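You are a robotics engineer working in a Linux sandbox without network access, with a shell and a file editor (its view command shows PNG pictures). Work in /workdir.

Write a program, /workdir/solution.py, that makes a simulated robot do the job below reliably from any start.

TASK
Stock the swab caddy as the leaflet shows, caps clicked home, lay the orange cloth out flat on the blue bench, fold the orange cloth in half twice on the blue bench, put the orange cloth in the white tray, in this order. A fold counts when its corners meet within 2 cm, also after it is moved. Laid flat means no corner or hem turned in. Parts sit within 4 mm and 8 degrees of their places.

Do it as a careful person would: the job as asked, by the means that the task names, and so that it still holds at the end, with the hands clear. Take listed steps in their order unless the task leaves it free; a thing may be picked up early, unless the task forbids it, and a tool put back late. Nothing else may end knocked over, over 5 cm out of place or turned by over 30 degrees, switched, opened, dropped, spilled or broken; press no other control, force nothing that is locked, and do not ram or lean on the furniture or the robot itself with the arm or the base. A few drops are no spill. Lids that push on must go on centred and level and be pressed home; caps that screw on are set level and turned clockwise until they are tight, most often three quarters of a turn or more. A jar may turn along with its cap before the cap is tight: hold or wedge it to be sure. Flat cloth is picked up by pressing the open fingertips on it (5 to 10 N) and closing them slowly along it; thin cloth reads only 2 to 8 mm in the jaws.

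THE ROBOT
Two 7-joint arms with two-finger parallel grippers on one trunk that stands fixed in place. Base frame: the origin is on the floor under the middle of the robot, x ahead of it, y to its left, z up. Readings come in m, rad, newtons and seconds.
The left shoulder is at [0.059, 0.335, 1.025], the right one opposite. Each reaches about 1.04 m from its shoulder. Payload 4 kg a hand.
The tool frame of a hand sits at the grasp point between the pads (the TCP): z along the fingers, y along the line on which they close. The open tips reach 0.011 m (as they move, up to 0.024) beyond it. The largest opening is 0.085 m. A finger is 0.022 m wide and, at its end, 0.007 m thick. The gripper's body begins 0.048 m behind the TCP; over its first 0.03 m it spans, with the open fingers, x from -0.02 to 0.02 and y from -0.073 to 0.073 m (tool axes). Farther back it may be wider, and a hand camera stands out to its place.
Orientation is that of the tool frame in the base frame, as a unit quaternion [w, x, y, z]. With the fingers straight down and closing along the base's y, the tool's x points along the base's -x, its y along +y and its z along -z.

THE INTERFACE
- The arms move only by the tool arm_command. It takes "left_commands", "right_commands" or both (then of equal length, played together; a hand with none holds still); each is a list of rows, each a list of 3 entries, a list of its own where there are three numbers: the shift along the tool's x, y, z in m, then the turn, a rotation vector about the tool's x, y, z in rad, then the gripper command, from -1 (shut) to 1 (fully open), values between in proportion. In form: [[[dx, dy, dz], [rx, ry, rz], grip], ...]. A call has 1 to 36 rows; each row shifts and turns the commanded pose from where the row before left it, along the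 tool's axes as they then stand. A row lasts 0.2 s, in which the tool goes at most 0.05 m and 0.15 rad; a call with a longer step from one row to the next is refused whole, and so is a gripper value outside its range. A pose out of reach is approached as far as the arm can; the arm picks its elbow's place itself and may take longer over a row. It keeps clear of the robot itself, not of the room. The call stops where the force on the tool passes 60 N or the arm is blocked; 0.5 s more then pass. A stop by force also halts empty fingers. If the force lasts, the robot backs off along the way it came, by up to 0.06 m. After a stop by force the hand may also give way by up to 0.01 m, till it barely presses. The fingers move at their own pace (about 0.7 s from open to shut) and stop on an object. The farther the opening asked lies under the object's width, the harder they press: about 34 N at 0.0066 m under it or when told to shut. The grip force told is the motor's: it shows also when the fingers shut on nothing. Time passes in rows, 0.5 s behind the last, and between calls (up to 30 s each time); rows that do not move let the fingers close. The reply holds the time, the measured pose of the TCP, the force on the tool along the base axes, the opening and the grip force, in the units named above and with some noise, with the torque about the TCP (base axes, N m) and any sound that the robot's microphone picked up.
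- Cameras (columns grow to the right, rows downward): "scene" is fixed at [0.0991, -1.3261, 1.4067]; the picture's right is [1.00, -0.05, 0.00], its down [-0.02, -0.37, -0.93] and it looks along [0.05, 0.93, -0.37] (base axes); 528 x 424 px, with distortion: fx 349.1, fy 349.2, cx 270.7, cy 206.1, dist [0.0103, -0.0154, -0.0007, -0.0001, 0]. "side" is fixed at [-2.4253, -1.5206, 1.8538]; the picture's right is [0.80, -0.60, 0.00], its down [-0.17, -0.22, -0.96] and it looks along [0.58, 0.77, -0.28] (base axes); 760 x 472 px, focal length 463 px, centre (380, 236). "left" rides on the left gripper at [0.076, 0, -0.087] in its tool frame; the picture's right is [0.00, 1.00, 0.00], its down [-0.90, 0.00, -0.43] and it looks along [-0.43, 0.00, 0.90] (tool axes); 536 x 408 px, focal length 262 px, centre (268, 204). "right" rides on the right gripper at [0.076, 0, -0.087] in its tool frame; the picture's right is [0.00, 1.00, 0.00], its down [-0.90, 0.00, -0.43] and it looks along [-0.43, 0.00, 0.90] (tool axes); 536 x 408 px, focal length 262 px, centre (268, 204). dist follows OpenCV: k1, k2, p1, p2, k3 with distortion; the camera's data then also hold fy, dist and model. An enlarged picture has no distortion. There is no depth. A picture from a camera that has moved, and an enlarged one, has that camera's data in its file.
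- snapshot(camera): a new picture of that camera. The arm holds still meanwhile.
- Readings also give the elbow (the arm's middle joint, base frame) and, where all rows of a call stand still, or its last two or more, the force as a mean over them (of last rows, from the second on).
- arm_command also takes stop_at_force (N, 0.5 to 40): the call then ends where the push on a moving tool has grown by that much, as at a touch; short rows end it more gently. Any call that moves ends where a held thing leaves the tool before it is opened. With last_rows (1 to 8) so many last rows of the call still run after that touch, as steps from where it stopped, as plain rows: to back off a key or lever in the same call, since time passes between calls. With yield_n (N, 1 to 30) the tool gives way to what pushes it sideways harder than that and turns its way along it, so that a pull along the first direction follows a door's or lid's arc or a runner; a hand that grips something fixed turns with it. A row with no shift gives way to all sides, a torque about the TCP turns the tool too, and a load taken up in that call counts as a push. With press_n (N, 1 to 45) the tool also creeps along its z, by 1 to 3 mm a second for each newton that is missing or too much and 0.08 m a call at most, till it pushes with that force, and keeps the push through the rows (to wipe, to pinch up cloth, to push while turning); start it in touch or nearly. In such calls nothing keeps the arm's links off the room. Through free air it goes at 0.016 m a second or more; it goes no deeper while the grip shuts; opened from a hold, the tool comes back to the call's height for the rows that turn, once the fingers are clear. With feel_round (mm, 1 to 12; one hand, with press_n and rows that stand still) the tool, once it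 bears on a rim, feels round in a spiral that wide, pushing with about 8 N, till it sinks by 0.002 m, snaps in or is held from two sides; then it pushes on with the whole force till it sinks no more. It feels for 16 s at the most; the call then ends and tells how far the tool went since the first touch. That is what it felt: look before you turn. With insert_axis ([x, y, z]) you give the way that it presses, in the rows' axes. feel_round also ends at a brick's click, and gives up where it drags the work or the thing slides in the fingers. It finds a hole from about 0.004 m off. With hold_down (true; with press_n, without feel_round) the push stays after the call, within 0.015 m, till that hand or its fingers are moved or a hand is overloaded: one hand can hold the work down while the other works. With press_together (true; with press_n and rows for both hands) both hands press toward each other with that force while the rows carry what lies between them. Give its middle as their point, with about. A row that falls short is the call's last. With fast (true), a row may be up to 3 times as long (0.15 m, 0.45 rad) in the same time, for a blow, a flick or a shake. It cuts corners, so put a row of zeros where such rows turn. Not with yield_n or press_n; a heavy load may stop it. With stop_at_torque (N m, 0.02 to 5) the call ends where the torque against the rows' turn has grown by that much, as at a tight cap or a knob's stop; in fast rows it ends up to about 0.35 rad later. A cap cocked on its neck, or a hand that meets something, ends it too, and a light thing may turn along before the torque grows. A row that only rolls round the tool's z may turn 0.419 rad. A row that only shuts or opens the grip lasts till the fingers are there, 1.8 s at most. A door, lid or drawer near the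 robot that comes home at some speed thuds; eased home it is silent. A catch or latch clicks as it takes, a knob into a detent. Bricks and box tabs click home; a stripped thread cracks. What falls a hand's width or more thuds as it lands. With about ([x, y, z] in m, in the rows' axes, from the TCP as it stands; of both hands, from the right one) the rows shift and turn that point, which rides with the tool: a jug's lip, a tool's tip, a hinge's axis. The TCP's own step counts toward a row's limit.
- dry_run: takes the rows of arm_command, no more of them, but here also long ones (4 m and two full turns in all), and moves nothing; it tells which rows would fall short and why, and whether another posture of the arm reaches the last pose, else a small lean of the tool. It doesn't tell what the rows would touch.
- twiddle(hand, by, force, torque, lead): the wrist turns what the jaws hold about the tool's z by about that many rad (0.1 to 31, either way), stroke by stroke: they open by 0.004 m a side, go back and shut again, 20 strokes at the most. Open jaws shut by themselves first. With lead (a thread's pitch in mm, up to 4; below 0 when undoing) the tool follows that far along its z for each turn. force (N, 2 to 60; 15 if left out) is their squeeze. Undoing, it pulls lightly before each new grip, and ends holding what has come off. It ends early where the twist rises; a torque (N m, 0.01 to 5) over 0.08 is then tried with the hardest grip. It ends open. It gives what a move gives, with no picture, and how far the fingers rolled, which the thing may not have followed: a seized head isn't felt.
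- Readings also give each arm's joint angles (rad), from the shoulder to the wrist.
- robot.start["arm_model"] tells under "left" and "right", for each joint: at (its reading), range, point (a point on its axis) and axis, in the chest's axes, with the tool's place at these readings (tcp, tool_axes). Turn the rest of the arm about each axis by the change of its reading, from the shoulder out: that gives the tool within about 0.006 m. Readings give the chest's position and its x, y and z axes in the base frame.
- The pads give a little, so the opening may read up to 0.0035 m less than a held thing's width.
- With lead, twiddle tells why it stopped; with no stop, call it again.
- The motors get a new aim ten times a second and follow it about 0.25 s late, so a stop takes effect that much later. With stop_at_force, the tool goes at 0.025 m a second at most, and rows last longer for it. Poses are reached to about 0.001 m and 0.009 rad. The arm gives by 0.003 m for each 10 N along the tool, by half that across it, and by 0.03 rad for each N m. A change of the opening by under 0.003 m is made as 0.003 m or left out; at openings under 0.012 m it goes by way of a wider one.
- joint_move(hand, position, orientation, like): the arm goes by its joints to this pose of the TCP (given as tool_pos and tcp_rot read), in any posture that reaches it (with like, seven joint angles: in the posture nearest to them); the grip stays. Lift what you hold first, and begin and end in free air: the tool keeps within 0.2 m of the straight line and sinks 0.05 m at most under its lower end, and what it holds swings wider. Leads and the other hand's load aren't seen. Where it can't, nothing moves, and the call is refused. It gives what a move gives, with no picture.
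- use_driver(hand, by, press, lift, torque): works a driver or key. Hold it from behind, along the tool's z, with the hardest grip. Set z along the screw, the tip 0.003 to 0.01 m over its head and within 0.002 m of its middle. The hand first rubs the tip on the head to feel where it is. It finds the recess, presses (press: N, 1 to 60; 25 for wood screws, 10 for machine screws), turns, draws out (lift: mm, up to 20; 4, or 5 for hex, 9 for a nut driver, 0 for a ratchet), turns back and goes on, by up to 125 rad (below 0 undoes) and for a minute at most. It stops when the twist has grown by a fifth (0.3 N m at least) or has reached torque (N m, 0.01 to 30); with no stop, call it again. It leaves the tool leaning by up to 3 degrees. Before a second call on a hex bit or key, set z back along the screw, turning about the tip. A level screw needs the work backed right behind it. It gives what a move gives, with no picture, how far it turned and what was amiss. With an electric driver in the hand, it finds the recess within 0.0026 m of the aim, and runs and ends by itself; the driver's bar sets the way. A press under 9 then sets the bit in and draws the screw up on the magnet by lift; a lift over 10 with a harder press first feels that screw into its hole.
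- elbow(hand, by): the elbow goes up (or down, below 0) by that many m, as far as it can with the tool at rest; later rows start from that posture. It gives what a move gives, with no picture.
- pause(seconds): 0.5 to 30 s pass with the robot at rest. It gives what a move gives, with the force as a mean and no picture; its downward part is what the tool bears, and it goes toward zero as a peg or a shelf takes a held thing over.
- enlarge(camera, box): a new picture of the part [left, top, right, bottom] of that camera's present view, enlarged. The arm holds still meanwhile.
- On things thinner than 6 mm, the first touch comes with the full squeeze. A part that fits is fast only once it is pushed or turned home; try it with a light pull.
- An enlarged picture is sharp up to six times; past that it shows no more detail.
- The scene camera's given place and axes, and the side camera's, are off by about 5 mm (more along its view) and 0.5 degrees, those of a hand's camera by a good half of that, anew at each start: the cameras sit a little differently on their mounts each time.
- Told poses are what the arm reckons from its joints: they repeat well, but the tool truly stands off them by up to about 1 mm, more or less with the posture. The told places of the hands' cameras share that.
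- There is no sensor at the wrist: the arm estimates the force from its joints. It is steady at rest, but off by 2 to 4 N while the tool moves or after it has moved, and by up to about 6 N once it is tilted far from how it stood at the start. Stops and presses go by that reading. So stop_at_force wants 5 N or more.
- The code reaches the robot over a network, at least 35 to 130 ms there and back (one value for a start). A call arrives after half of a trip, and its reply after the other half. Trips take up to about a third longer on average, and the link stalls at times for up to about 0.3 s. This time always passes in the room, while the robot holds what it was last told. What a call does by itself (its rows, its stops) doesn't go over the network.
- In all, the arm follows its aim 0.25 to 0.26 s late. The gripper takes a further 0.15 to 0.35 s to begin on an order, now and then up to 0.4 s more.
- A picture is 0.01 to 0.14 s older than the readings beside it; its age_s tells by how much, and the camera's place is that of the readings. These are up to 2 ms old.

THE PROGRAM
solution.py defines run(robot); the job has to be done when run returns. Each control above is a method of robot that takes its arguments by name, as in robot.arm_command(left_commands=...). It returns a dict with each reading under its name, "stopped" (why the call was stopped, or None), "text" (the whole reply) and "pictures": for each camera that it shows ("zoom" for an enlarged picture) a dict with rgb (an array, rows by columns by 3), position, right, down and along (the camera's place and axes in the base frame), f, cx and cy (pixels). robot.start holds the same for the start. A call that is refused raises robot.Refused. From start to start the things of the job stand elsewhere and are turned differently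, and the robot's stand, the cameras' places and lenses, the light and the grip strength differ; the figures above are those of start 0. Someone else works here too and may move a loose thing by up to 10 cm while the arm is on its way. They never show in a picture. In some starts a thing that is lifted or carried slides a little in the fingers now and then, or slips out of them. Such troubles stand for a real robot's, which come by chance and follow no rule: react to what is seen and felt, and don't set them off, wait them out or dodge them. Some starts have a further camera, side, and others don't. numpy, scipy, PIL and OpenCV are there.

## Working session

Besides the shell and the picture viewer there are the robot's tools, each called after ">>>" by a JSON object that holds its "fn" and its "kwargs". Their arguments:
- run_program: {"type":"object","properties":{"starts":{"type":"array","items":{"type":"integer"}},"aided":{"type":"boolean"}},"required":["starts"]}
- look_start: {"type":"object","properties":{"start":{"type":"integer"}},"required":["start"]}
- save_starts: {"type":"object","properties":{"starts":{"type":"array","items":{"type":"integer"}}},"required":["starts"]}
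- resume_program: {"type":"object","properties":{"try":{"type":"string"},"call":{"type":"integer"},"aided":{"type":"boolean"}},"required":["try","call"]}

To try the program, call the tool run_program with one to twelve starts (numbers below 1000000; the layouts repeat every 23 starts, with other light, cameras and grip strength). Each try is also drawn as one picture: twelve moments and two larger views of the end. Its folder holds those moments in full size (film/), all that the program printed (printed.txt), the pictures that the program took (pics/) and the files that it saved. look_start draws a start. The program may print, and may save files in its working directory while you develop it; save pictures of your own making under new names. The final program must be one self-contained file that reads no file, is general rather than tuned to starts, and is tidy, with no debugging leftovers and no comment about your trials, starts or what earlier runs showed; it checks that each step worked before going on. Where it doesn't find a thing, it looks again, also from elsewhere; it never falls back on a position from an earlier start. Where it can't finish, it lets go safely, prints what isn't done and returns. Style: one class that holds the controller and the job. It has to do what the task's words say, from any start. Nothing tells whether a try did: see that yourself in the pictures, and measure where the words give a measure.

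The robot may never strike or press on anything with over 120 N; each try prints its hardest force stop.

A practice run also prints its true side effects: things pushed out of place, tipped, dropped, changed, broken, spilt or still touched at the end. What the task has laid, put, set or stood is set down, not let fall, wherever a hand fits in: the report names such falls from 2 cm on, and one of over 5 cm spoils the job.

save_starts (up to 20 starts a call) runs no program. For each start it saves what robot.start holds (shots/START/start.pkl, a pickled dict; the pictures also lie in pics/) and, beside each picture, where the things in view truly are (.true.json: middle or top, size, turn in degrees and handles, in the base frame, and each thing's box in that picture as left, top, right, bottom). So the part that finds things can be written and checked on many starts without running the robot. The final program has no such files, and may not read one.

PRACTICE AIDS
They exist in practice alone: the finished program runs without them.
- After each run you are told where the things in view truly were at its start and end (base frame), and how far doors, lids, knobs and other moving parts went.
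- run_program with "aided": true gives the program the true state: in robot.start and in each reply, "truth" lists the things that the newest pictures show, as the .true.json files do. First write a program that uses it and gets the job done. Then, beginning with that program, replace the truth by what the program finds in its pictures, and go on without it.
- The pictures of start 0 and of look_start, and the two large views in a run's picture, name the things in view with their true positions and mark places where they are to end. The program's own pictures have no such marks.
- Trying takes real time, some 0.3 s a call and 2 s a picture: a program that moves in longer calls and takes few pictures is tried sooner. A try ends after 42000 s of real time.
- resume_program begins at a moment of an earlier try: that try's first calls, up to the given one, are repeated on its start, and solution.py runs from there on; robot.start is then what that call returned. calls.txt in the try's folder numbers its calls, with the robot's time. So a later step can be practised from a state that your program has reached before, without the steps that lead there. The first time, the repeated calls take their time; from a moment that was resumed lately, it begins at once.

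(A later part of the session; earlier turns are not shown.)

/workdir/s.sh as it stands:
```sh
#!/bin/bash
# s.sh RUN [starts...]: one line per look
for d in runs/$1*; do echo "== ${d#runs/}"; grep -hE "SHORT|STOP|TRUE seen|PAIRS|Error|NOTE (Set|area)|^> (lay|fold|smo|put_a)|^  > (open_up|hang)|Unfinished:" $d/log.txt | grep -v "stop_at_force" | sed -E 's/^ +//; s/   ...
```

>>> {"fn": "run_program", "kwargs": {"starts": [5,7,9,12,18,22,0,1,2,3,4,6], "aided": true}}

```text
start 5: the program ran to its end; ended at 989 s after 515 calls; force stops 0; side effects: none; picture: runs/068_start5/film.png
truly, at the start (base frame, m): alcohol spray middle [0.685, 0.375, 0.799], turned -90.0 degrees; swab tube middle [0.6, 0.375, 0.785], turned -90.0 degrees; swab tube middle [0.6, 0.325, 0.785], turned -90.0 degrees; inspection torch middle [0.685, 0.25, 0.79], turned -90.0 degrees; die brush middle [0.689, 0.19, 0.754], turned -90.0 degrees; test strip vial middle [0.733, 0.33, 0.776], turned -90.0 degrees; spray cap middle [0.685, 0.312, 0.762], turned -90.0 degrees; test swab middle [0.6, 0.257, 0.786], turned -90.0 degrees; test swab middle [0.603, 0.204, 0.786], turned -90.0 degrees; orange cloth middle [0.745, -0.082, 0.76], its own corners [[0.823, -0.037, 0.741], [0.801, -0.12, 0.741], [0.777, -0.111, 0.785], [0.708, 0.019, 0.741]], 24% lying open; blue bench top [0.81, 0.05, 0.74], turned -90.0 degrees; white tray top [0.718, -0.308, 0.744], turned -70.0 degrees; caddy board middle [0.71, 0.29, 0.769], turned -90.0 degrees; cloth tray middle [0.718, -0.308, 0.752], turned -70.0 degrees; swab caddy middle [0.81, 0.29, 0.765], turned -90.0 degrees
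truly, at the end (base frame, m): alcohol spray middle [0.685, 0.375, 0.799], turned -90.0 degrees; swab tube middle [0.6, 0.375, 0.785], turned -90.0 degrees; swab tube middle [0.6, 0.325, 0.785], turned -90.0 degrees; inspection torch middle [0.685, 0.25, 0.79], turned -90.0 degrees; die brush middle [0.689, 0.19, 0.754], turned -90.0 degrees; test strip vial middle [0.733, 0.33, 0.776], turned -90.0 degrees; spray cap middle [0.685, 0.312, 0.762], turned -90.0 degrees; test swab middle [0.6, 0.257, 0.786], turned -90.0 degrees; test swab middle [0.603, 0.204, 0.786], turned -90.0 degrees; orange cloth middle [0.878, 0.003, 0.743], its own corners [[0.783, 0.009, 0.746], [0.781, -0.001, 0.745], [0.777, 0.004, 0.743], [0.783, 0.009, 0.741]], 27% lying open; blue bench top [0.81, 0.05, 0.74], turned -90.0 degrees; white tray top [0.718, -0.308, 0.744], turned -70.0 degrees; swab caddy middle [0.81, 0.29, 0.765], turned -90.0 degrees; caddy board middle [0.71, 0.29, 0.769], turned -90.0 degrees; cloth tray middle [0.718, -0.308, 0.752], turned -70.0 degrees; caddy leaflet middle [0.99, 0.374, 0.873], turned -89.0 degrees
truly, parts that move: pink mailer right front ear turns from 90 (shut) to 0 (open) degrees: -0 at the start, -0 to -0 on the way, -0 at the end; pink mailer front wall turns from 90 (shut) to 0 (open) degrees: 0 at the start, 0 to 0 on the way, 0 at the end

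start 7: the program ran to its end; ended at 639 s after 338 calls; force stops 0; side effects: none; picture: runs/068_start7/film.png
truly, at the start (base frame, m): alcohol spray middle [0.685, 0.375, 0.799], turned -90.0 degrees; swab tube middle [0.6, 0.375, 0.785], turned -90.0 degrees; swab tube middle [0.6, 0.325, 0.785], turned -90.0 degrees; inspection torch middle [0.685, 0.25, 0.79], turned -90.0 degrees; die brush middle [0.689, 0.19, 0.754], turned -90.0 degrees; test strip vial middle [0.733, 0.33, 0.776], turned -90.0 degrees; spray cap middle [0.685, 0.312, 0.762], turned -90.0 degrees; orange cloth middle [0.744, -0.082, 0.761], its own corners [[0.823, -0.037, 0.741], [0.801, -0.122, 0.741], [0.766, -0.117, 0.79], [0.71, 0.017, 0.744]], 22% lying open; blue bench top [0.81, 0.05, 0.74], turned -90.0 degrees; white tray top [0.764, -0.3, 0.744], turned -129.0 degrees; cloth tray middle [0.764, -0.3, 0.752], turned -129.0 degrees
truly, at the end (base frame, m): alcohol spray middle [0.689, 0.379, 0.799], turned -91.0 degrees; swab tube middle [0.604, 0.381, 0.785], turned -91.0 degrees; swab tube middle [0.603, 0.331, 0.785], turned -91.0 degrees; inspection torch middle [0.686, 0.254, 0.79], turned -91.0 degrees; die brush middle [0.688, 0.194, 0.754], turned -91.0 degrees; test strip vial middle [0.736, 0.333, 0.776], turned -91.0 degrees; spray cap middle [0.688, 0.316, 0.762], turned -91.0 degrees; test swab middle [0.6, 0.264, 0.786], turned -91.0 degrees; test swab middle [0.603, 0.211, 0.786], turned -91.0 degrees; orange cloth middle [0.748, -0.293, 0.748], its own corners [[0.648, -0.307, 0.745], [0.651, -0.302, 0.747], [0.652, -0.298, 0.747], [0.653, -0.301, 0.754]], 27% lying open; blue bench top [0.81, 0.05, 0.74], turned -90.0 degrees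; white tray top [0.764, -0.3, 0.744], turned -129.0 degrees; caddy board middle [0.712, 0.294, 0.769], turned -91.0 degrees; cloth tray middle [0.764, -0.3, 0.752], turned -129.0 degrees; swab caddy middle [0.812, 0.291, 0.765], turned -91.0 degrees
truly, parts that move: sanitiser spray trigger turns from 0 (shut) to 20 (open) degrees: -0 at the start, -0 to -0 on the way, -0 at the end; pink mailer right outer wall turns from 90 (shut) to 0 (open) degrees: -0 at the start, -0 to -0 on the way, -0 at the end

start 9: the program ran to its end; ended at 616 s after 333 calls; force stops 0; side effects: none; picture: runs/068_start9/film.png
truly, at the start (base frame, m): alcohol spray middle [0.685, 0.375, 0.799], turned -90.0 degrees; swab tube middle [0.6, 0.375, 0.785], turned -90.0 degrees; swab tube middle [0.6, 0.325, 0.785], turned -90.0 degrees; inspection torch middle [0.685, 0.25, 0.79], turned -90.0 degrees; die brush middle [0.689, 0.19, 0.754], turned -90.0 degrees; test strip vial middle [0.733, 0.33, 0.776], turned -90.0 degrees; spray cap middle [0.685, 0.312, 0.762], turned -90.0 degrees; test swab middle [0.6, 0.257, 0.786], turned -90.0 degrees; test swab middle [0.603, 0.204, 0.786], turned -90.0 degrees; orange cloth middle [0.745, -0.082, 0.76], its own corners [[0.823, -0.037, 0.741], [0.801, -0.12, 0.741], [0.777, -0.111, 0.785], [0.708, 0.019, 0.741]], 24% lying open; blue bench top [0.81, 0.05, 0.74], turned -90.0 degrees; white tray top [0.728, -0.435, 0.744], turned -91.0 degrees; caddy board middle [0.71, 0.29, 0.769], turned -90.0 degrees; swab caddy middle [0.81, 0.29, 0.765], turned -90.0 degrees; cloth tray middle [0.728, -0.435, 0.752], turned -91.0 degrees
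truly, at the end (base frame, m): alcohol spray middle [0.685, 0.375, 0.799], turned -90.0 degrees; swab tube middle [0.6, 0.375, 0.785], turned -90.0 degrees; swab tube middle [0.6, 0.325, 0.785], turned -90.0 degrees; inspection torch middle [0.685, 0.25, 0.79], turned -90.0 degrees; die brush middle [0.689, 0.19, 0.754], turned -90.0 degrees; test strip vial middle [0.733, 0.33, 0.776], turned -90.0 degrees; spray cap middle [0.685, 0.312, 0.762], turned -90.0 degrees; test swab middle [0.6, 0.257, 0.786], turned -90.0 degrees; test swab middle [0.603, 0.204, 0.786], turned -90.0 degrees; orange cloth middle [0.704, -0.439, 0.748], its own corners [[0.626, -0.488, 0.76], [0.626, -0.485, 0.761], [0.626, -0.489, 0.764], [0.628, -0.49, 0.765]], 26% lying open; blue bench top [0.81, 0.05, 0.74], turned -90.0 degrees; white tray top [0.728, -0.435, 0.744], turned -91.0 degrees; caddy board middle [0.71, 0.29, 0.769], turned -90.0 degrees; cloth tray middle [0.728, -0.435, 0.752], turned -91.0 degrees; swab caddy middle [0.81, 0.29, 0.765], turned -90.0 degrees
truly, parts that move: pink mailer front wall turns from 90 (shut) to 0 (open) degrees: 0 at the start, 0 to 0 on the way, 0 at the end

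start 12: the program ran to its end; ended at 617 s after 333 calls; force stops 0; side effects: none; picture: runs/068_start12/film.png
truly, at the start (base frame, m): alcohol spray middle [0.685, 0.375, 0.799], turned -90.0 degrees; swab tube middle [0.6, 0.375, 0.785], turned -90.0 degrees; swab tube middle [0.6, 0.325, 0.785], turned -90.0 degrees; inspection torch middle [0.685, 0.25, 0.79], turned -90.0 degrees; die brush middle [0.689, 0.19, 0.754], turned -90.0 degrees; test strip vial middle [0.733, 0.33, 0.776], turned -90.0 degrees; spray cap middle [0.685, 0.312, 0.762], turned -90.0 degrees; test swab middle [0.6, 0.257, 0.786], turned -90.0 degrees; test swab middle [0.603, 0.204, 0.786], turned -90.0 degrees; orange cloth middle [0.745, -0.082, 0.76], its own corners [[0.823, -0.037, 0.741], [0.801, -0.12, 0.741], [0.777, -0.111, 0.785], [0.708, 0.019, 0.741]], 24% lying open; blue bench top [0.81, 0.05, 0.74], turned -90.0 degrees; white tray top [0.697, -0.402, 0.744], turned -66.0 degrees; caddy board middle [0.71, 0.29, 0.769], turned -90.0 degrees; cloth tray middle [0.697, -0.402, 0.752], turned -66.0 degrees; swab caddy middle [0.81, 0.29, 0.765], turned -90.0 degrees
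truly, at the end (base frame, m): alcohol spray middle [0.685, 0.375, 0.799], turned -90.0 degrees; swab tube middle [0.6, 0.375, 0.785], turned -90.0 degrees; swab tube middle [0.6, 0.325, 0.785], turned -90.0 degrees; inspection torch middle [0.685, 0.25, 0.79], turned -90.0 degrees; die brush middle [0.689, 0.19, 0.754], turned -90.0 degrees; test strip vial middle [0.733, 0.33, 0.776], turned -90.0 degrees; spray cap middle [0.685, 0.312, 0.762], turned -90.0 degrees; test swab middle [0.6, 0.257, 0.786], turned -90.0 degrees; test swab middle [0.603, 0.204, 0.786], turned -90.0 degrees; orange cloth middle [0.682, -0.417, 0.748], its own corners [[0.635, -0.499, 0.745], [0.628, -0.497, 0.747], [0.634, -0.501, 0.748], [0.638, -0.503, 0.75]], 27% lying open; blue bench top [0.81, 0.05, 0.74], turned -90.0 degrees; white tray top [0.697, -0.402, 0.744], turned -66.0 degrees; caddy board middle [0.71, 0.29, 0.769], turned -90.0 degrees; cloth tray middle [0.697, -0.402, 0.752], turned -66.0 degrees; swab caddy middle [0.81, 0.29, 0.765], turned -90.0 degrees
truly, parts that move: pink mailer front wall turns from 90 (shut) to 0 (open) degrees: 0 at the start, 0 to 0 on the way, 0 at the end

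start 18: the program ran to its end; ended at 626 s after 336 calls; force stops 0; side effects: none; picture: runs/068_start18/film.png
truly, at the start (base frame, m): alcohol spray middle [0.685, 0.375, 0.799], turned -90.0 degrees; swab tube middle [0.6, 0.375, 0.785], turned -90.0 degrees; swab tube middle [0.6, 0.325, 0.785], turned -90.0 degrees; inspection torch middle [0.685, 0.25, 0.79], turned -90.0 degrees; die brush middle [0.689, 0.19, 0.754], turned -90.0 degrees; test strip vial middle [0.733, 0.33, 0.776], turned -90.0 degrees; spray cap middle [0.685, 0.312, 0.762], turned -90.0 degrees; test swab middle [0.603, 0.204, 0.786], turned -90.0 degrees; orange cloth middle [0.745, -0.082, 0.76], its own corners [[0.823, -0.037, 0.741], [0.801, -0.12, 0.741], [0.777, -0.111, 0.785], [0.708, 0.019, 0.741]], 24% lying open; blue bench top [0.81, 0.05, 0.74], turned -90.0 degrees; white tray top [0.66, -0.36, 0.744], turned -107.0 degrees; cloth tray middle [0.66, -0.36, 0.752], turned -107.0 degrees
truly, at the end (base frame, m): alcohol spray middle [0.685, 0.375, 0.799], turned -90.0 degrees; swab tube middle [0.6, 0.375, 0.785], turned -90.0 degrees; swab tube middle [0.6, 0.325, 0.785], turned -90.0 degrees; inspection torch middle [0.685, 0.25, 0.79], turned -90.0 degrees; die brush middle [0.689, 0.19, 0.754], turned -90.0 degrees; test strip vial middle [0.733, 0.33, 0.776], turned -90.0 degrees; spray cap middle [0.685, 0.312, 0.762], turned -90.0 degrees; test swab middle [0.6, 0.257, 0.786], turned -90.0 degrees; test swab middle [0.603, 0.204, 0.786], turned -90.0 degrees; orange cloth middle [0.642, -0.354, 0.748], its own corners [[0.548, -0.38, 0.752], [0.548, -0.38, 0.755], [0.55, -0.375, 0.755], [0.553, -0.381, 0.756]], 27% lying open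; blue bench top [0.81, 0.05, 0.74], turned -90.0 degrees; white tray top [0.66, -0.36, 0.744], turned -107.0 degrees; cloth tray middle [0.66, -0.36, 0.752], turned -107.0 degrees; caddy board middle [0.71, 0.29, 0.769], turned -90.0 degrees; swab caddy middle [0.81, 0.29, 0.765], turned -90.0 degrees
truly, parts that move: pink mailer right front ear turns from 90 (shut) to 0 (open) degrees: -0 at the start, -0 to -0 on the way, -0 at the end; pink mailer right outer wall turns from 90 (shut) to 0 (open) degrees: -0 at the start, -0 to -0 on the way, -0 at the end; pink mailer back wall turns from 90 (shut) to 0 (open) degrees: -0 at the start, -0 to -0 on the way, -0 at the end

start 22: the program ran to its end; ended at 659 s after 334 calls; force stops 0; side effects: none; picture: runs/068_start22/film.png
truly, at the start (base frame, m): alcohol spray middle [0.685, 0.375, 0.799], turned -90.0 degrees; swab tube middle [0.6, 0.375, 0.785], turned -90.0 degrees; swab tube middle [0.6, 0.325, 0.785], turned -90.0 degrees; inspection torch middle [0.685, 0.25, 0.79], turned -90.0 degrees; die brush middle [0.689, 0.19, 0.754], turned -90.0 degrees; test strip vial middle [0.733, 0.33, 0.776], turned -90.0 degrees; spray cap middle [0.685, 0.312, 0.762], turned -90.0 degrees; test swab middle [0.599, 0.258, 0.786], turned -90.0 degrees; test swab middle [0.602, 0.204, 0.786], turned -90.0 degrees; orange cloth middle [0.745, -0.079, 0.761], its own corners [[0.823, -0.037, 0.741], [0.801, -0.12, 0.741], [0.774, -0.11, 0.792], [0.707, 0.02, 0.742]], 22% lying open; white tray top [0.714, -0.301, 0.744], turned -67.0 degrees; cloth tray middle [0.714, -0.301, 0.752], turned -67.0 degrees
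truly, at the end (base frame, m): alcohol spray middle [0.685, 0.375, 0.799], turned -90.0 degrees; swab tube middle [0.6, 0.375, 0.785], turned -90.0 degrees; swab tube middle [0.6, 0.325, 0.785], turned -90.0 degrees; inspection torch middle [0.685, 0.25, 0.79], turned -90.0 degrees; die brush middle [0.689, 0.19, 0.754], turned -90.0 degrees; test strip vial middle [0.733, 0.33, 0.776], turned -90.0 degrees; spray cap middle [0.685, 0.312, 0.762], turned -90.0 degrees; orange cloth middle [0.693, -0.317, 0.75], its own corners [[0.645, -0.398, 0.755], [0.643, -0.392, 0.761], [0.641, -0.388, 0.765], [0.643, -0.392, 0.77]], 25% lying open; blue bench top [0.81, 0.05, 0.74], turned -90.0 degrees; white tray top [0.714, -0.301, 0.744], turned -67.0 degrees; caddy board middle [0.71, 0.29, 0.769], turned -90.0 degrees; cloth tray middle [0.714, -0.301, 0.752], turned -67.0 degrees; swab caddy middle [0.81, 0.29, 0.765], turned -90.0 degrees
truly, parts that move: pink mailer front wall turns from 90 (shut) to 0 (open) degrees: 0 at the start, 0 to 0 on the way, 0 at the end; pink mailer left outer wall turns from 90 (shut) to 0 (open) degrees: -0 at the start, -0 to -0 on the way, -0 at the end; pink mailer left inner wall turns from 90 (shut) to 0 (open) degrees: 0 at the start, 0 to 0 on the way, 0 at the end

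start 0: the program ran to its end; ended at 179 s after 122 calls; force stops 0; side effects: none; picture: runs/068_start0/film.png
truly, at the start (base frame, m): alcohol spray middle [0.685, 0.375, 0.799], turned -90.0 degrees; swab tube middle [0.6, 0.375, 0.785], turned -90.0 degrees; swab tube middle [0.6, 0.325, 0.785], turned -90.0 degrees; inspection torch middle [0.685, 0.25, 0.79], turned -90.0 degrees; die brush middle [0.689, 0.19, 0.754], turned -90.0 degrees; test strip vial middle [0.733, 0.33, 0.776], turned -90.0 degrees; spray cap middle [0.685, 0.312, 0.762], turned -90.0 degrees; test swab middle [0.599, 0.258, 0.786], turned -90.0 degrees; test swab middle [0.602, 0.204, 0.786], turned -90.0 degrees; orange cloth middle [0.745, -0.081, 0.76], its own corners [[0.823, -0.037, 0.741], [0.801, -0.12, 0.741], [0.777, -0.109, 0.786], [0.709, 0.019, 0.741]], 24% lying open; blue bench top [0.81, 0.05, 0.74], turned -90.0 degrees; white tray top [0.756, -0.316, 0.744], turned -116.0 degrees; caddy board middle [0.71, 0.29, 0.769], turned -90.0 degrees; swab caddy middle [0.81, 0.29, 0.765], turned -90.0 degrees
truly, at the end (base frame, m): alcohol spray middle [0.685, 0.375, 0.799], turned -90.0 degrees; swab tube middle [0.683, 0.348, 0.785], turned -90.0 degrees; swab tube middle [0.824, 0.305, 0.791], turned -90.0 degrees; inspection torch middle [0.685, 0.25, 0.79], turned -90.0 degrees; die brush middle [0.688, 0.19, 0.754], turned -90.0 degrees; test strip vial middle [0.733, 0.33, 0.776], turned -90.0 degrees; spray cap middle [0.685, 0.312, 0.762], turned -90.0 degrees; test swab middle [0.599, 0.258, 0.786], turned -90.0 degrees; test swab middle [0.602, 0.204, 0.786], turned -90.0 degrees; orange cloth middle [0.745, -0.081, 0.76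], its own corners [[0.823, -0.037, 0.741], [0.801, -0.12, 0.741], [0.777, -0.109, 0.786], [0.709, 0.019, 0.741]], 24% lying open; blue bench top [0.81, 0.05, 0.74], turned -90.0 degrees; white tray top [0.756, -0.316, 0.744], turned -116.0 degrees; cloth tray middle [0.756, -0.316, 0.752], turned -116.0 degrees; caddy board middle [0.71, 0.29, 0.769], turned -90.0 degrees
truly, parts that move: pink mailer left inner wall turns from 90 (shut) to 0 (open) degrees: 0 at the start, 0 to 0 on the way, 0 at the end; pink mailer left outer wall turns from 90 (shut) to 0 (open) degrees: -0 at the start, -0 to -0 on the way, -0 at the end

start 1: the program ran to its end; ended at 529 s after 376 calls; force stops 0; side effects: none; picture: runs/068_start1/film.png
truly, at the start (base frame, m): alcohol spray middle [0.685, 0.375, 0.799], turned -90.0 degrees; swab tube middle [0.6, 0.375, 0.785], turned -90.0 degrees; swab tube middle [0.6, 0.325, 0.785], turned -90.0 degrees; inspection torch middle [0.685, 0.25, 0.79], turned -90.0 degrees; die brush middle [0.689, 0.19, 0.754], turned -90.0 degrees; test strip vial middle [0.733, 0.33, 0.776], turned -90.0 degrees; spray cap middle [0.685, 0.312, 0.762], turned -90.0 degrees; test swab middle [0.6, 0.257, 0.786], turned -90.0 degrees; test swab middle [0.603, 0.204, 0.786], turned -90.0 degrees; orange cloth middle [0.745, -0.082, 0.76], its own corners [[0.823, -0.037, 0.741], [0.801, -0.12, 0.741], [0.777, -0.111, 0.785], [0.708, 0.019, 0.741]], 24% lying open; blue bench top [0.81, 0.05, 0.74], turned -90.0 degrees; white tray top [0.743, -0.4, 0.744], turned -65.0 degrees; caddy board middle [0.71, 0.29, 0.769], turned -90.0 degrees; swab caddy middle [0.81, 0.29, 0.765], turned -90.0 degrees; cloth tray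 middle [0.743, -0.4, 0.752], turned -65.0 degrees
truly, at the end (base frame, m): alcohol spray middle [0.808, 0.357, 0.805], turned -90.0 degrees; swab tube middle [0.822, 0.305, 0.791], turned -89.0 degrees; swab tube middle [0.823, 0.259, 0.791], turned -88.0 degrees; inspection torch middle [0.823, 0.213, 0.796], turned -89.0 degrees; die brush middle [0.787, 0.236, 0.804], turned -90.0 degrees; test strip vial middle [0.788, 0.281, 0.782], turned -88.0 degrees; spray cap middle [0.808, 0.357, 0.847], turned -90.0 degrees; test swab middle [0.822, 0.305, 0.811], turned 105.0 degrees; test swab middle [0.823, 0.259, 0.811], turned -90.0 degrees; orange cloth middle [0.745, -0.082, 0.76], its own corners [[0.823, -0.037, 0.741], [0.801, -0.12, 0.741], [0.777, -0.111, 0.785], [0.708, 0.019, 0.741]], 24% lying open; blue bench top [0.81, 0.05, 0.74], turned -90.0 degrees; white tray top [0.743, -0.4, 0.744], turned -65.0 degrees; caddy board middle [0.71, 0.288, 0.769], turned -90.0 degrees; cloth tray middle [0.743, -0.4, 0.752], turned -65.0 degrees; swab caddy middle [0.809, 0.289, 0.765], turned -90.0 degrees
truly, parts that move: pink mailer front wall turns from 90 (shut) to 0 (open) degrees: 0 at the start, 0 to 0 on the way, 0 at the end

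start 2: the program ran to its end; ended at 494 s after 383 calls; force stops 0; side effects: none; picture: runs/068_start2/film.png
truly, at the start (base frame, m): alcohol spray middle [0.685, 0.375, 0.799], turned -90.0 degrees; swab tube middle [0.6, 0.375, 0.785], turned -90.0 degrees; swab tube middle [0.6, 0.325, 0.785], turned -90.0 degrees; inspection torch middle [0.685, 0.25, 0.79], turned -90.0 degrees; die brush middle [0.689, 0.19, 0.754], turned -90.0 degrees; test strip vial middle [0.733, 0.33, 0.776], turned -90.0 degrees; spray cap middle [0.685, 0.312, 0.762], turned -90.0 degrees; test swab middle [0.6, 0.257, 0.786], turned -90.0 degrees; test swab middle [0.603, 0.204, 0.786], turned -90.0 degrees; orange cloth middle [0.745, -0.082, 0.76], its own corners [[0.823, -0.037, 0.741], [0.801, -0.12, 0.741], [0.777, -0.111, 0.785], [0.708, 0.019, 0.741]], 24% lying open; blue bench top [0.81, 0.05, 0.74], turned -90.0 degrees; white tray top [0.707, -0.367, 0.744], turned -63.0 degrees; caddy board middle [0.71, 0.29, 0.769], turned -90.0 degrees; cloth tray middle [0.707, -0.367, 0.752], turned -63.0 degrees; swab caddy middle [0.81, 0.29, 0.765], turned -90.0 degrees
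truly, at the end (base frame, m): alcohol spray middle [0.809, 0.358, 0.805], turned -90.0 degrees; swab tube middle [0.823, 0.305, 0.791], turned -89.0 degrees; swab tube middle [0.824, 0.259, 0.791], turned -90.0 degrees; inspection torch middle [0.824, 0.213, 0.796], turned -89.0 degrees; die brush middle [0.788, 0.236, 0.804], turned -89.0 degrees; test strip vial middle [0.788, 0.282, 0.782], turned -90.0 degrees; spray cap middle [0.809, 0.358, 0.847], turned -90.0 degrees; test swab middle [0.823, 0.305, 0.811], turned -91.0 degrees; test swab middle [0.824, 0.259, 0.811], turned -89.0 degrees; orange cloth middle [0.745, -0.082, 0.76], its own corners [[0.823, -0.037, 0.741], [0.801, -0.12, 0.741], [0.777, -0.111, 0.785], [0.708, 0.019, 0.741]], 24% lying open; blue bench top [0.81, 0.05, 0.74], turned -90.0 degrees; white tray top [0.707, -0.367, 0.744], turned -63.0 degrees; caddy board middle [0.71, 0.288, 0.769], turned -89.0 degrees; cloth tray middle [0.707, -0.367, 0.752], turned -63.0 degrees; swab caddy middle [0.81, 0.289, 0.765], turned -89.0 degrees
truly, parts that move: pink mailer left inner wall turns from 90 (shut) to 0 (open) degrees: 0 at the start, 0 to 0 on the way, 0 at the end; pink mailer left outer wall turns from 90 (shut) to 0 (open) degrees: -0 at the start, -0 to -0 on the way, -0 at the end; pink mailer left lid wing turns from 90 (shut) to 0 (open) degrees: 0 at the start, 0 to 0 on the way, 0 at the end; pink mailer back wall turns from 90 (shut) to 0 (open) degrees: -0 at the start, -0 to -0 on the way, -0 at the end; pink mailer right outer wall turns from 90 (shut) to 0 (open) degrees: -0 at the start, -0 to -0 on the way, -0 at the end

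start 3: the program ran to its end; ended at 406 s after 275 calls; force stops 0; side effects: none; picture: runs/068_start3/film.png
truly, at the start (base frame, m): alcohol spray middle [0.685, 0.375, 0.799], turned -90.0 degrees; inspection torch middle [0.685, 0.25, 0.79], turned -90.0 degrees; die brush middle [0.689, 0.19, 0.754], turned -90.0 degrees; test strip vial middle [0.733, 0.33, 0.776], turned -90.0 degrees; test swab middle [0.6, 0.257, 0.786], turned -90.0 degrees; test swab middle [0.603, 0.204, 0.786], turned -90.0 degrees; orange cloth middle [0.745, -0.082, 0.76], its own corners [[0.823, -0.037, 0.741], [0.801, -0.12, 0.741], [0.777, -0.111, 0.785], [0.708, 0.019, 0.741]], 24% lying open; blue bench top [0.81, 0.05, 0.74], turned -90.0 degrees; white tray top [0.7, -0.371, 0.744], turned -95.0 degrees; cloth tray middle [0.7, -0.371, 0.752], turned -95.0 degrees
truly, at the end (base frame, m): alcohol spray middle [0.684, 0.372, 0.799], turned -89.0 degrees; swab tube middle [0.824, 0.305, 0.791], turned -89.0 degrees; swab tube middle [0.824, 0.258, 0.791], turned -89.0 degrees; inspection torch middle [0.685, 0.246, 0.79], turned -89.0 degrees; die brush middle [0.69, 0.187, 0.754], turned -89.0 degrees; test strip vial middle [0.732, 0.327, 0.776], turned -89.0 degrees; spray cap middle [0.684, 0.309, 0.762], turned -89.0 degrees; test swab middle [0.634, 0.252, 0.757], turned -51.0 degrees; test swab middle [0.602, 0.198, 0.786], turned -79.0 degrees; orange cloth middle [0.745, -0.082, 0.76], its own corners [[0.823, -0.037, 0.741], [0.801, -0.12, 0.741], [0.777, -0.111, 0.785], [0.708, 0.019, 0.741]], 24% lying open; blue bench top [0.81, 0.05, 0.74], turned -90.0 degrees; white tray top [0.7, -0.371, 0.744], turned -95.0 degrees;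 caddy board middle [0.71, 0.287, 0.769], turned -89.0 degrees; swab caddy middle [0.81, 0.289, 0.765], turned -89.0 degrees; cloth tray middle [0.7, -0.371, 0.752], turned -95.0 degrees; caddy leaflet middle [0.999, 0.384, 0.873], turned -94.0 degrees
truly, parts that move: pink mailer left lid wing turns from 90 (shut) to 0 (open) degrees: 0 at the start, 0 to 0 on the way, 0 at the end; pink mailer front wall turns from 90 (shut) to 0 (open) degrees: 0 at the start, 0 to 0 on the way, 0 at the end

start 4: the program ran to its end; ended at 483 s after 371 calls; force stops 0; side effects: none; picture: runs/068_start4/film.png
truly, at the start (base frame, m): alcohol spray middle [0.685, 0.375, 0.799], turned -90.0 degrees; swab tube middle [0.6, 0.375, 0.785], turned -90.0 degrees; swab tube middle [0.6, 0.325, 0.785], turned -90.0 degrees; inspection torch middle [0.685, 0.25, 0.79], turned -90.0 degrees; die brush middle [0.689, 0.19, 0.754], turned -90.0 degrees; test strip vial middle [0.733, 0.33, 0.776], turned -90.0 degrees; spray cap middle [0.685, 0.312, 0.762], turned -90.0 degrees; test swab middle [0.6, 0.257, 0.786], turned -90.0 degrees; test swab middle [0.603, 0.204, 0.786], turned -90.0 degrees; orange cloth middle [0.745, -0.082, 0.76], its own corners [[0.823, -0.037, 0.741], [0.801, -0.12, 0.741], [0.777, -0.111, 0.785], [0.708, 0.019, 0.741]], 24% lying open; blue bench top [0.81, 0.05, 0.74], turned -90.0 degrees; white tray top [0.777, -0.335, 0.744], turned -87.0 degrees; caddy board middle [0.71, 0.29, 0.769], turned -90.0 degrees; swab caddy middle [0.81, 0.29, 0.765], turned -90.0 degrees; cloth tray middle [0.777, -0.335, 0.752], turned -87.0 degrees
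truly, at the end (base frame, m): alcohol spray middle [0.808, 0.357, 0.805], turned -89.0 degrees; swab tube middle [0.822, 0.305, 0.791], turned -27.0 degrees; swab tube middle [0.823, 0.259, 0.791], turned -91.0 degrees; inspection torch middle [0.686, 0.247, 0.79], turned -89.0 degrees; die brush middle [0.689, 0.188, 0.754], turned -90.0 degrees; test strip vial middle [0.733, 0.328, 0.776], turned -89.0 degrees; spray cap middle [0.685, 0.31, 0.762], turned -89.0 degrees; test swab middle [0.822, 0.305, 0.811], turned -91.0 degrees; test swab middle [0.823, 0.259, 0.811], turned -90.0 degrees; orange cloth middle [0.745, -0.082, 0.76], its own corners [[0.823, -0.037, 0.741], [0.801, -0.12, 0.741], [0.777, -0.111, 0.785], [0.708, 0.019, 0.741]], 24% lying open; blue bench top [0.81, 0.05, 0.74], turned -90.0 degrees; white tray top [0.777, -0.335, 0.744], turned -87.0 degrees; cloth tray middle [0.777, -0.335, 0.752], turned -87.0 degrees; caddy board middle [0.71, 0.288, 0.769], turned -89.0 degrees
truly, parts that move: pink mailer left inner wall turns from 90 (shut) to 0 (open) degrees: 0 at the start, 0 to 0 on the way, 0 at the end; pink mailer left outer wall turns from 90 (shut) to 0 (open) degrees: -0 at the start, -0 to -0 on the way, -0 at the end; pink mailer lid turns from 90 (shut) to 0 (open) degrees: -0 at the start, -0 to -0 on the way, -0 at the end

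start 6: the program ran to its end; ended at 490 s after 366 calls; force stops 0; side effects: none; picture: runs/068_start6/film.png
truly, at the start (base frame, m): alcohol spray middle [0.685, 0.375, 0.799], turned -90.0 degrees; swab tube middle [0.6, 0.375, 0.785], turned -90.0 degrees; swab tube middle [0.6, 0.325, 0.785], turned -90.0 degrees; inspection torch middle [0.685, 0.25, 0.79], turned -90.0 degrees; die brush middle [0.689, 0.19, 0.754], turned -90.0 degrees; test strip vial middle [0.733, 0.33, 0.776], turned -90.0 degrees; spray cap middle [0.685, 0.312, 0.762], turned -90.0 degrees; test swab middle [0.6, 0.257, 0.786], turned -90.0 degrees; test swab middle [0.603, 0.204, 0.786], turned -90.0 degrees; orange cloth middle [0.745, -0.082, 0.76], its own corners [[0.823, -0.037, 0.741], [0.801, -0.12, 0.741], [0.777, -0.111, 0.785], [0.708, 0.019, 0.741]], 24% lying open; blue bench top [0.81, 0.05, 0.74], turned -90.0 degrees; white tray top [0.724, -0.369, 0.744], turned -74.0 degrees; caddy board middle [0.71, 0.29, 0.769], turned -90.0 degrees; swab caddy middle [0.81, 0.29, 0.765], turned -90.0 degrees
truly, at the end (base frame, m): alcohol spray middle [0.808, 0.357, 0.805], turned -90.0 degrees; swab tube middle [0.823, 0.305, 0.791], turned -90.0 degrees; swab tube middle [0.824, 0.259, 0.791], turned -92.0 degrees; inspection torch middle [0.824, 0.213, 0.796], turned -87.0 degrees; die brush middle [0.788, 0.235, 0.804], turned -89.0 degrees; test strip vial middle [0.789, 0.282, 0.782], turned -90.0 degrees; spray cap middle [0.808, 0.357, 0.847], turned -95.0 degrees; test swab middle [0.823, 0.305, 0.811], turned 105.0 degrees; test swab middle [0.824, 0.259, 0.811], turned -98.0 degrees; orange cloth middle [0.745, -0.082, 0.76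], its own corners [[0.823, -0.037, 0.741], [0.801, -0.12, 0.741], [0.777, -0.111, 0.785], [0.708, 0.019, 0.741]], 24% lying open; blue bench top [0.81, 0.05, 0.74], turned -90.0 degrees; white tray top [0.724, -0.369, 0.744], turned -74.0 degrees; caddy board middle [0.71, 0.287, 0.769], turned -89.0 degrees; cloth tray middle [0.724, -0.369, 0.752], turned -74.0 degrees; swab caddy middle [0.809, 0.289, 0.765], turned -89.0 degrees
truly, parts that move: pink mailer left front ear turns from 90 (shut) to 0 (open) degrees: -0 at the start, -0 to -0 on the way, -0 at the end; pink mailer front wall turns from 90 (shut) to 0 (open) degrees: 0 at the start, 0 to 0 on the way, 0 at the end; pink mailer back wall turns from 90 (shut) to 0 (open) degrees: -0 at the start, -0 to -0 on the way, -0 at the end
```

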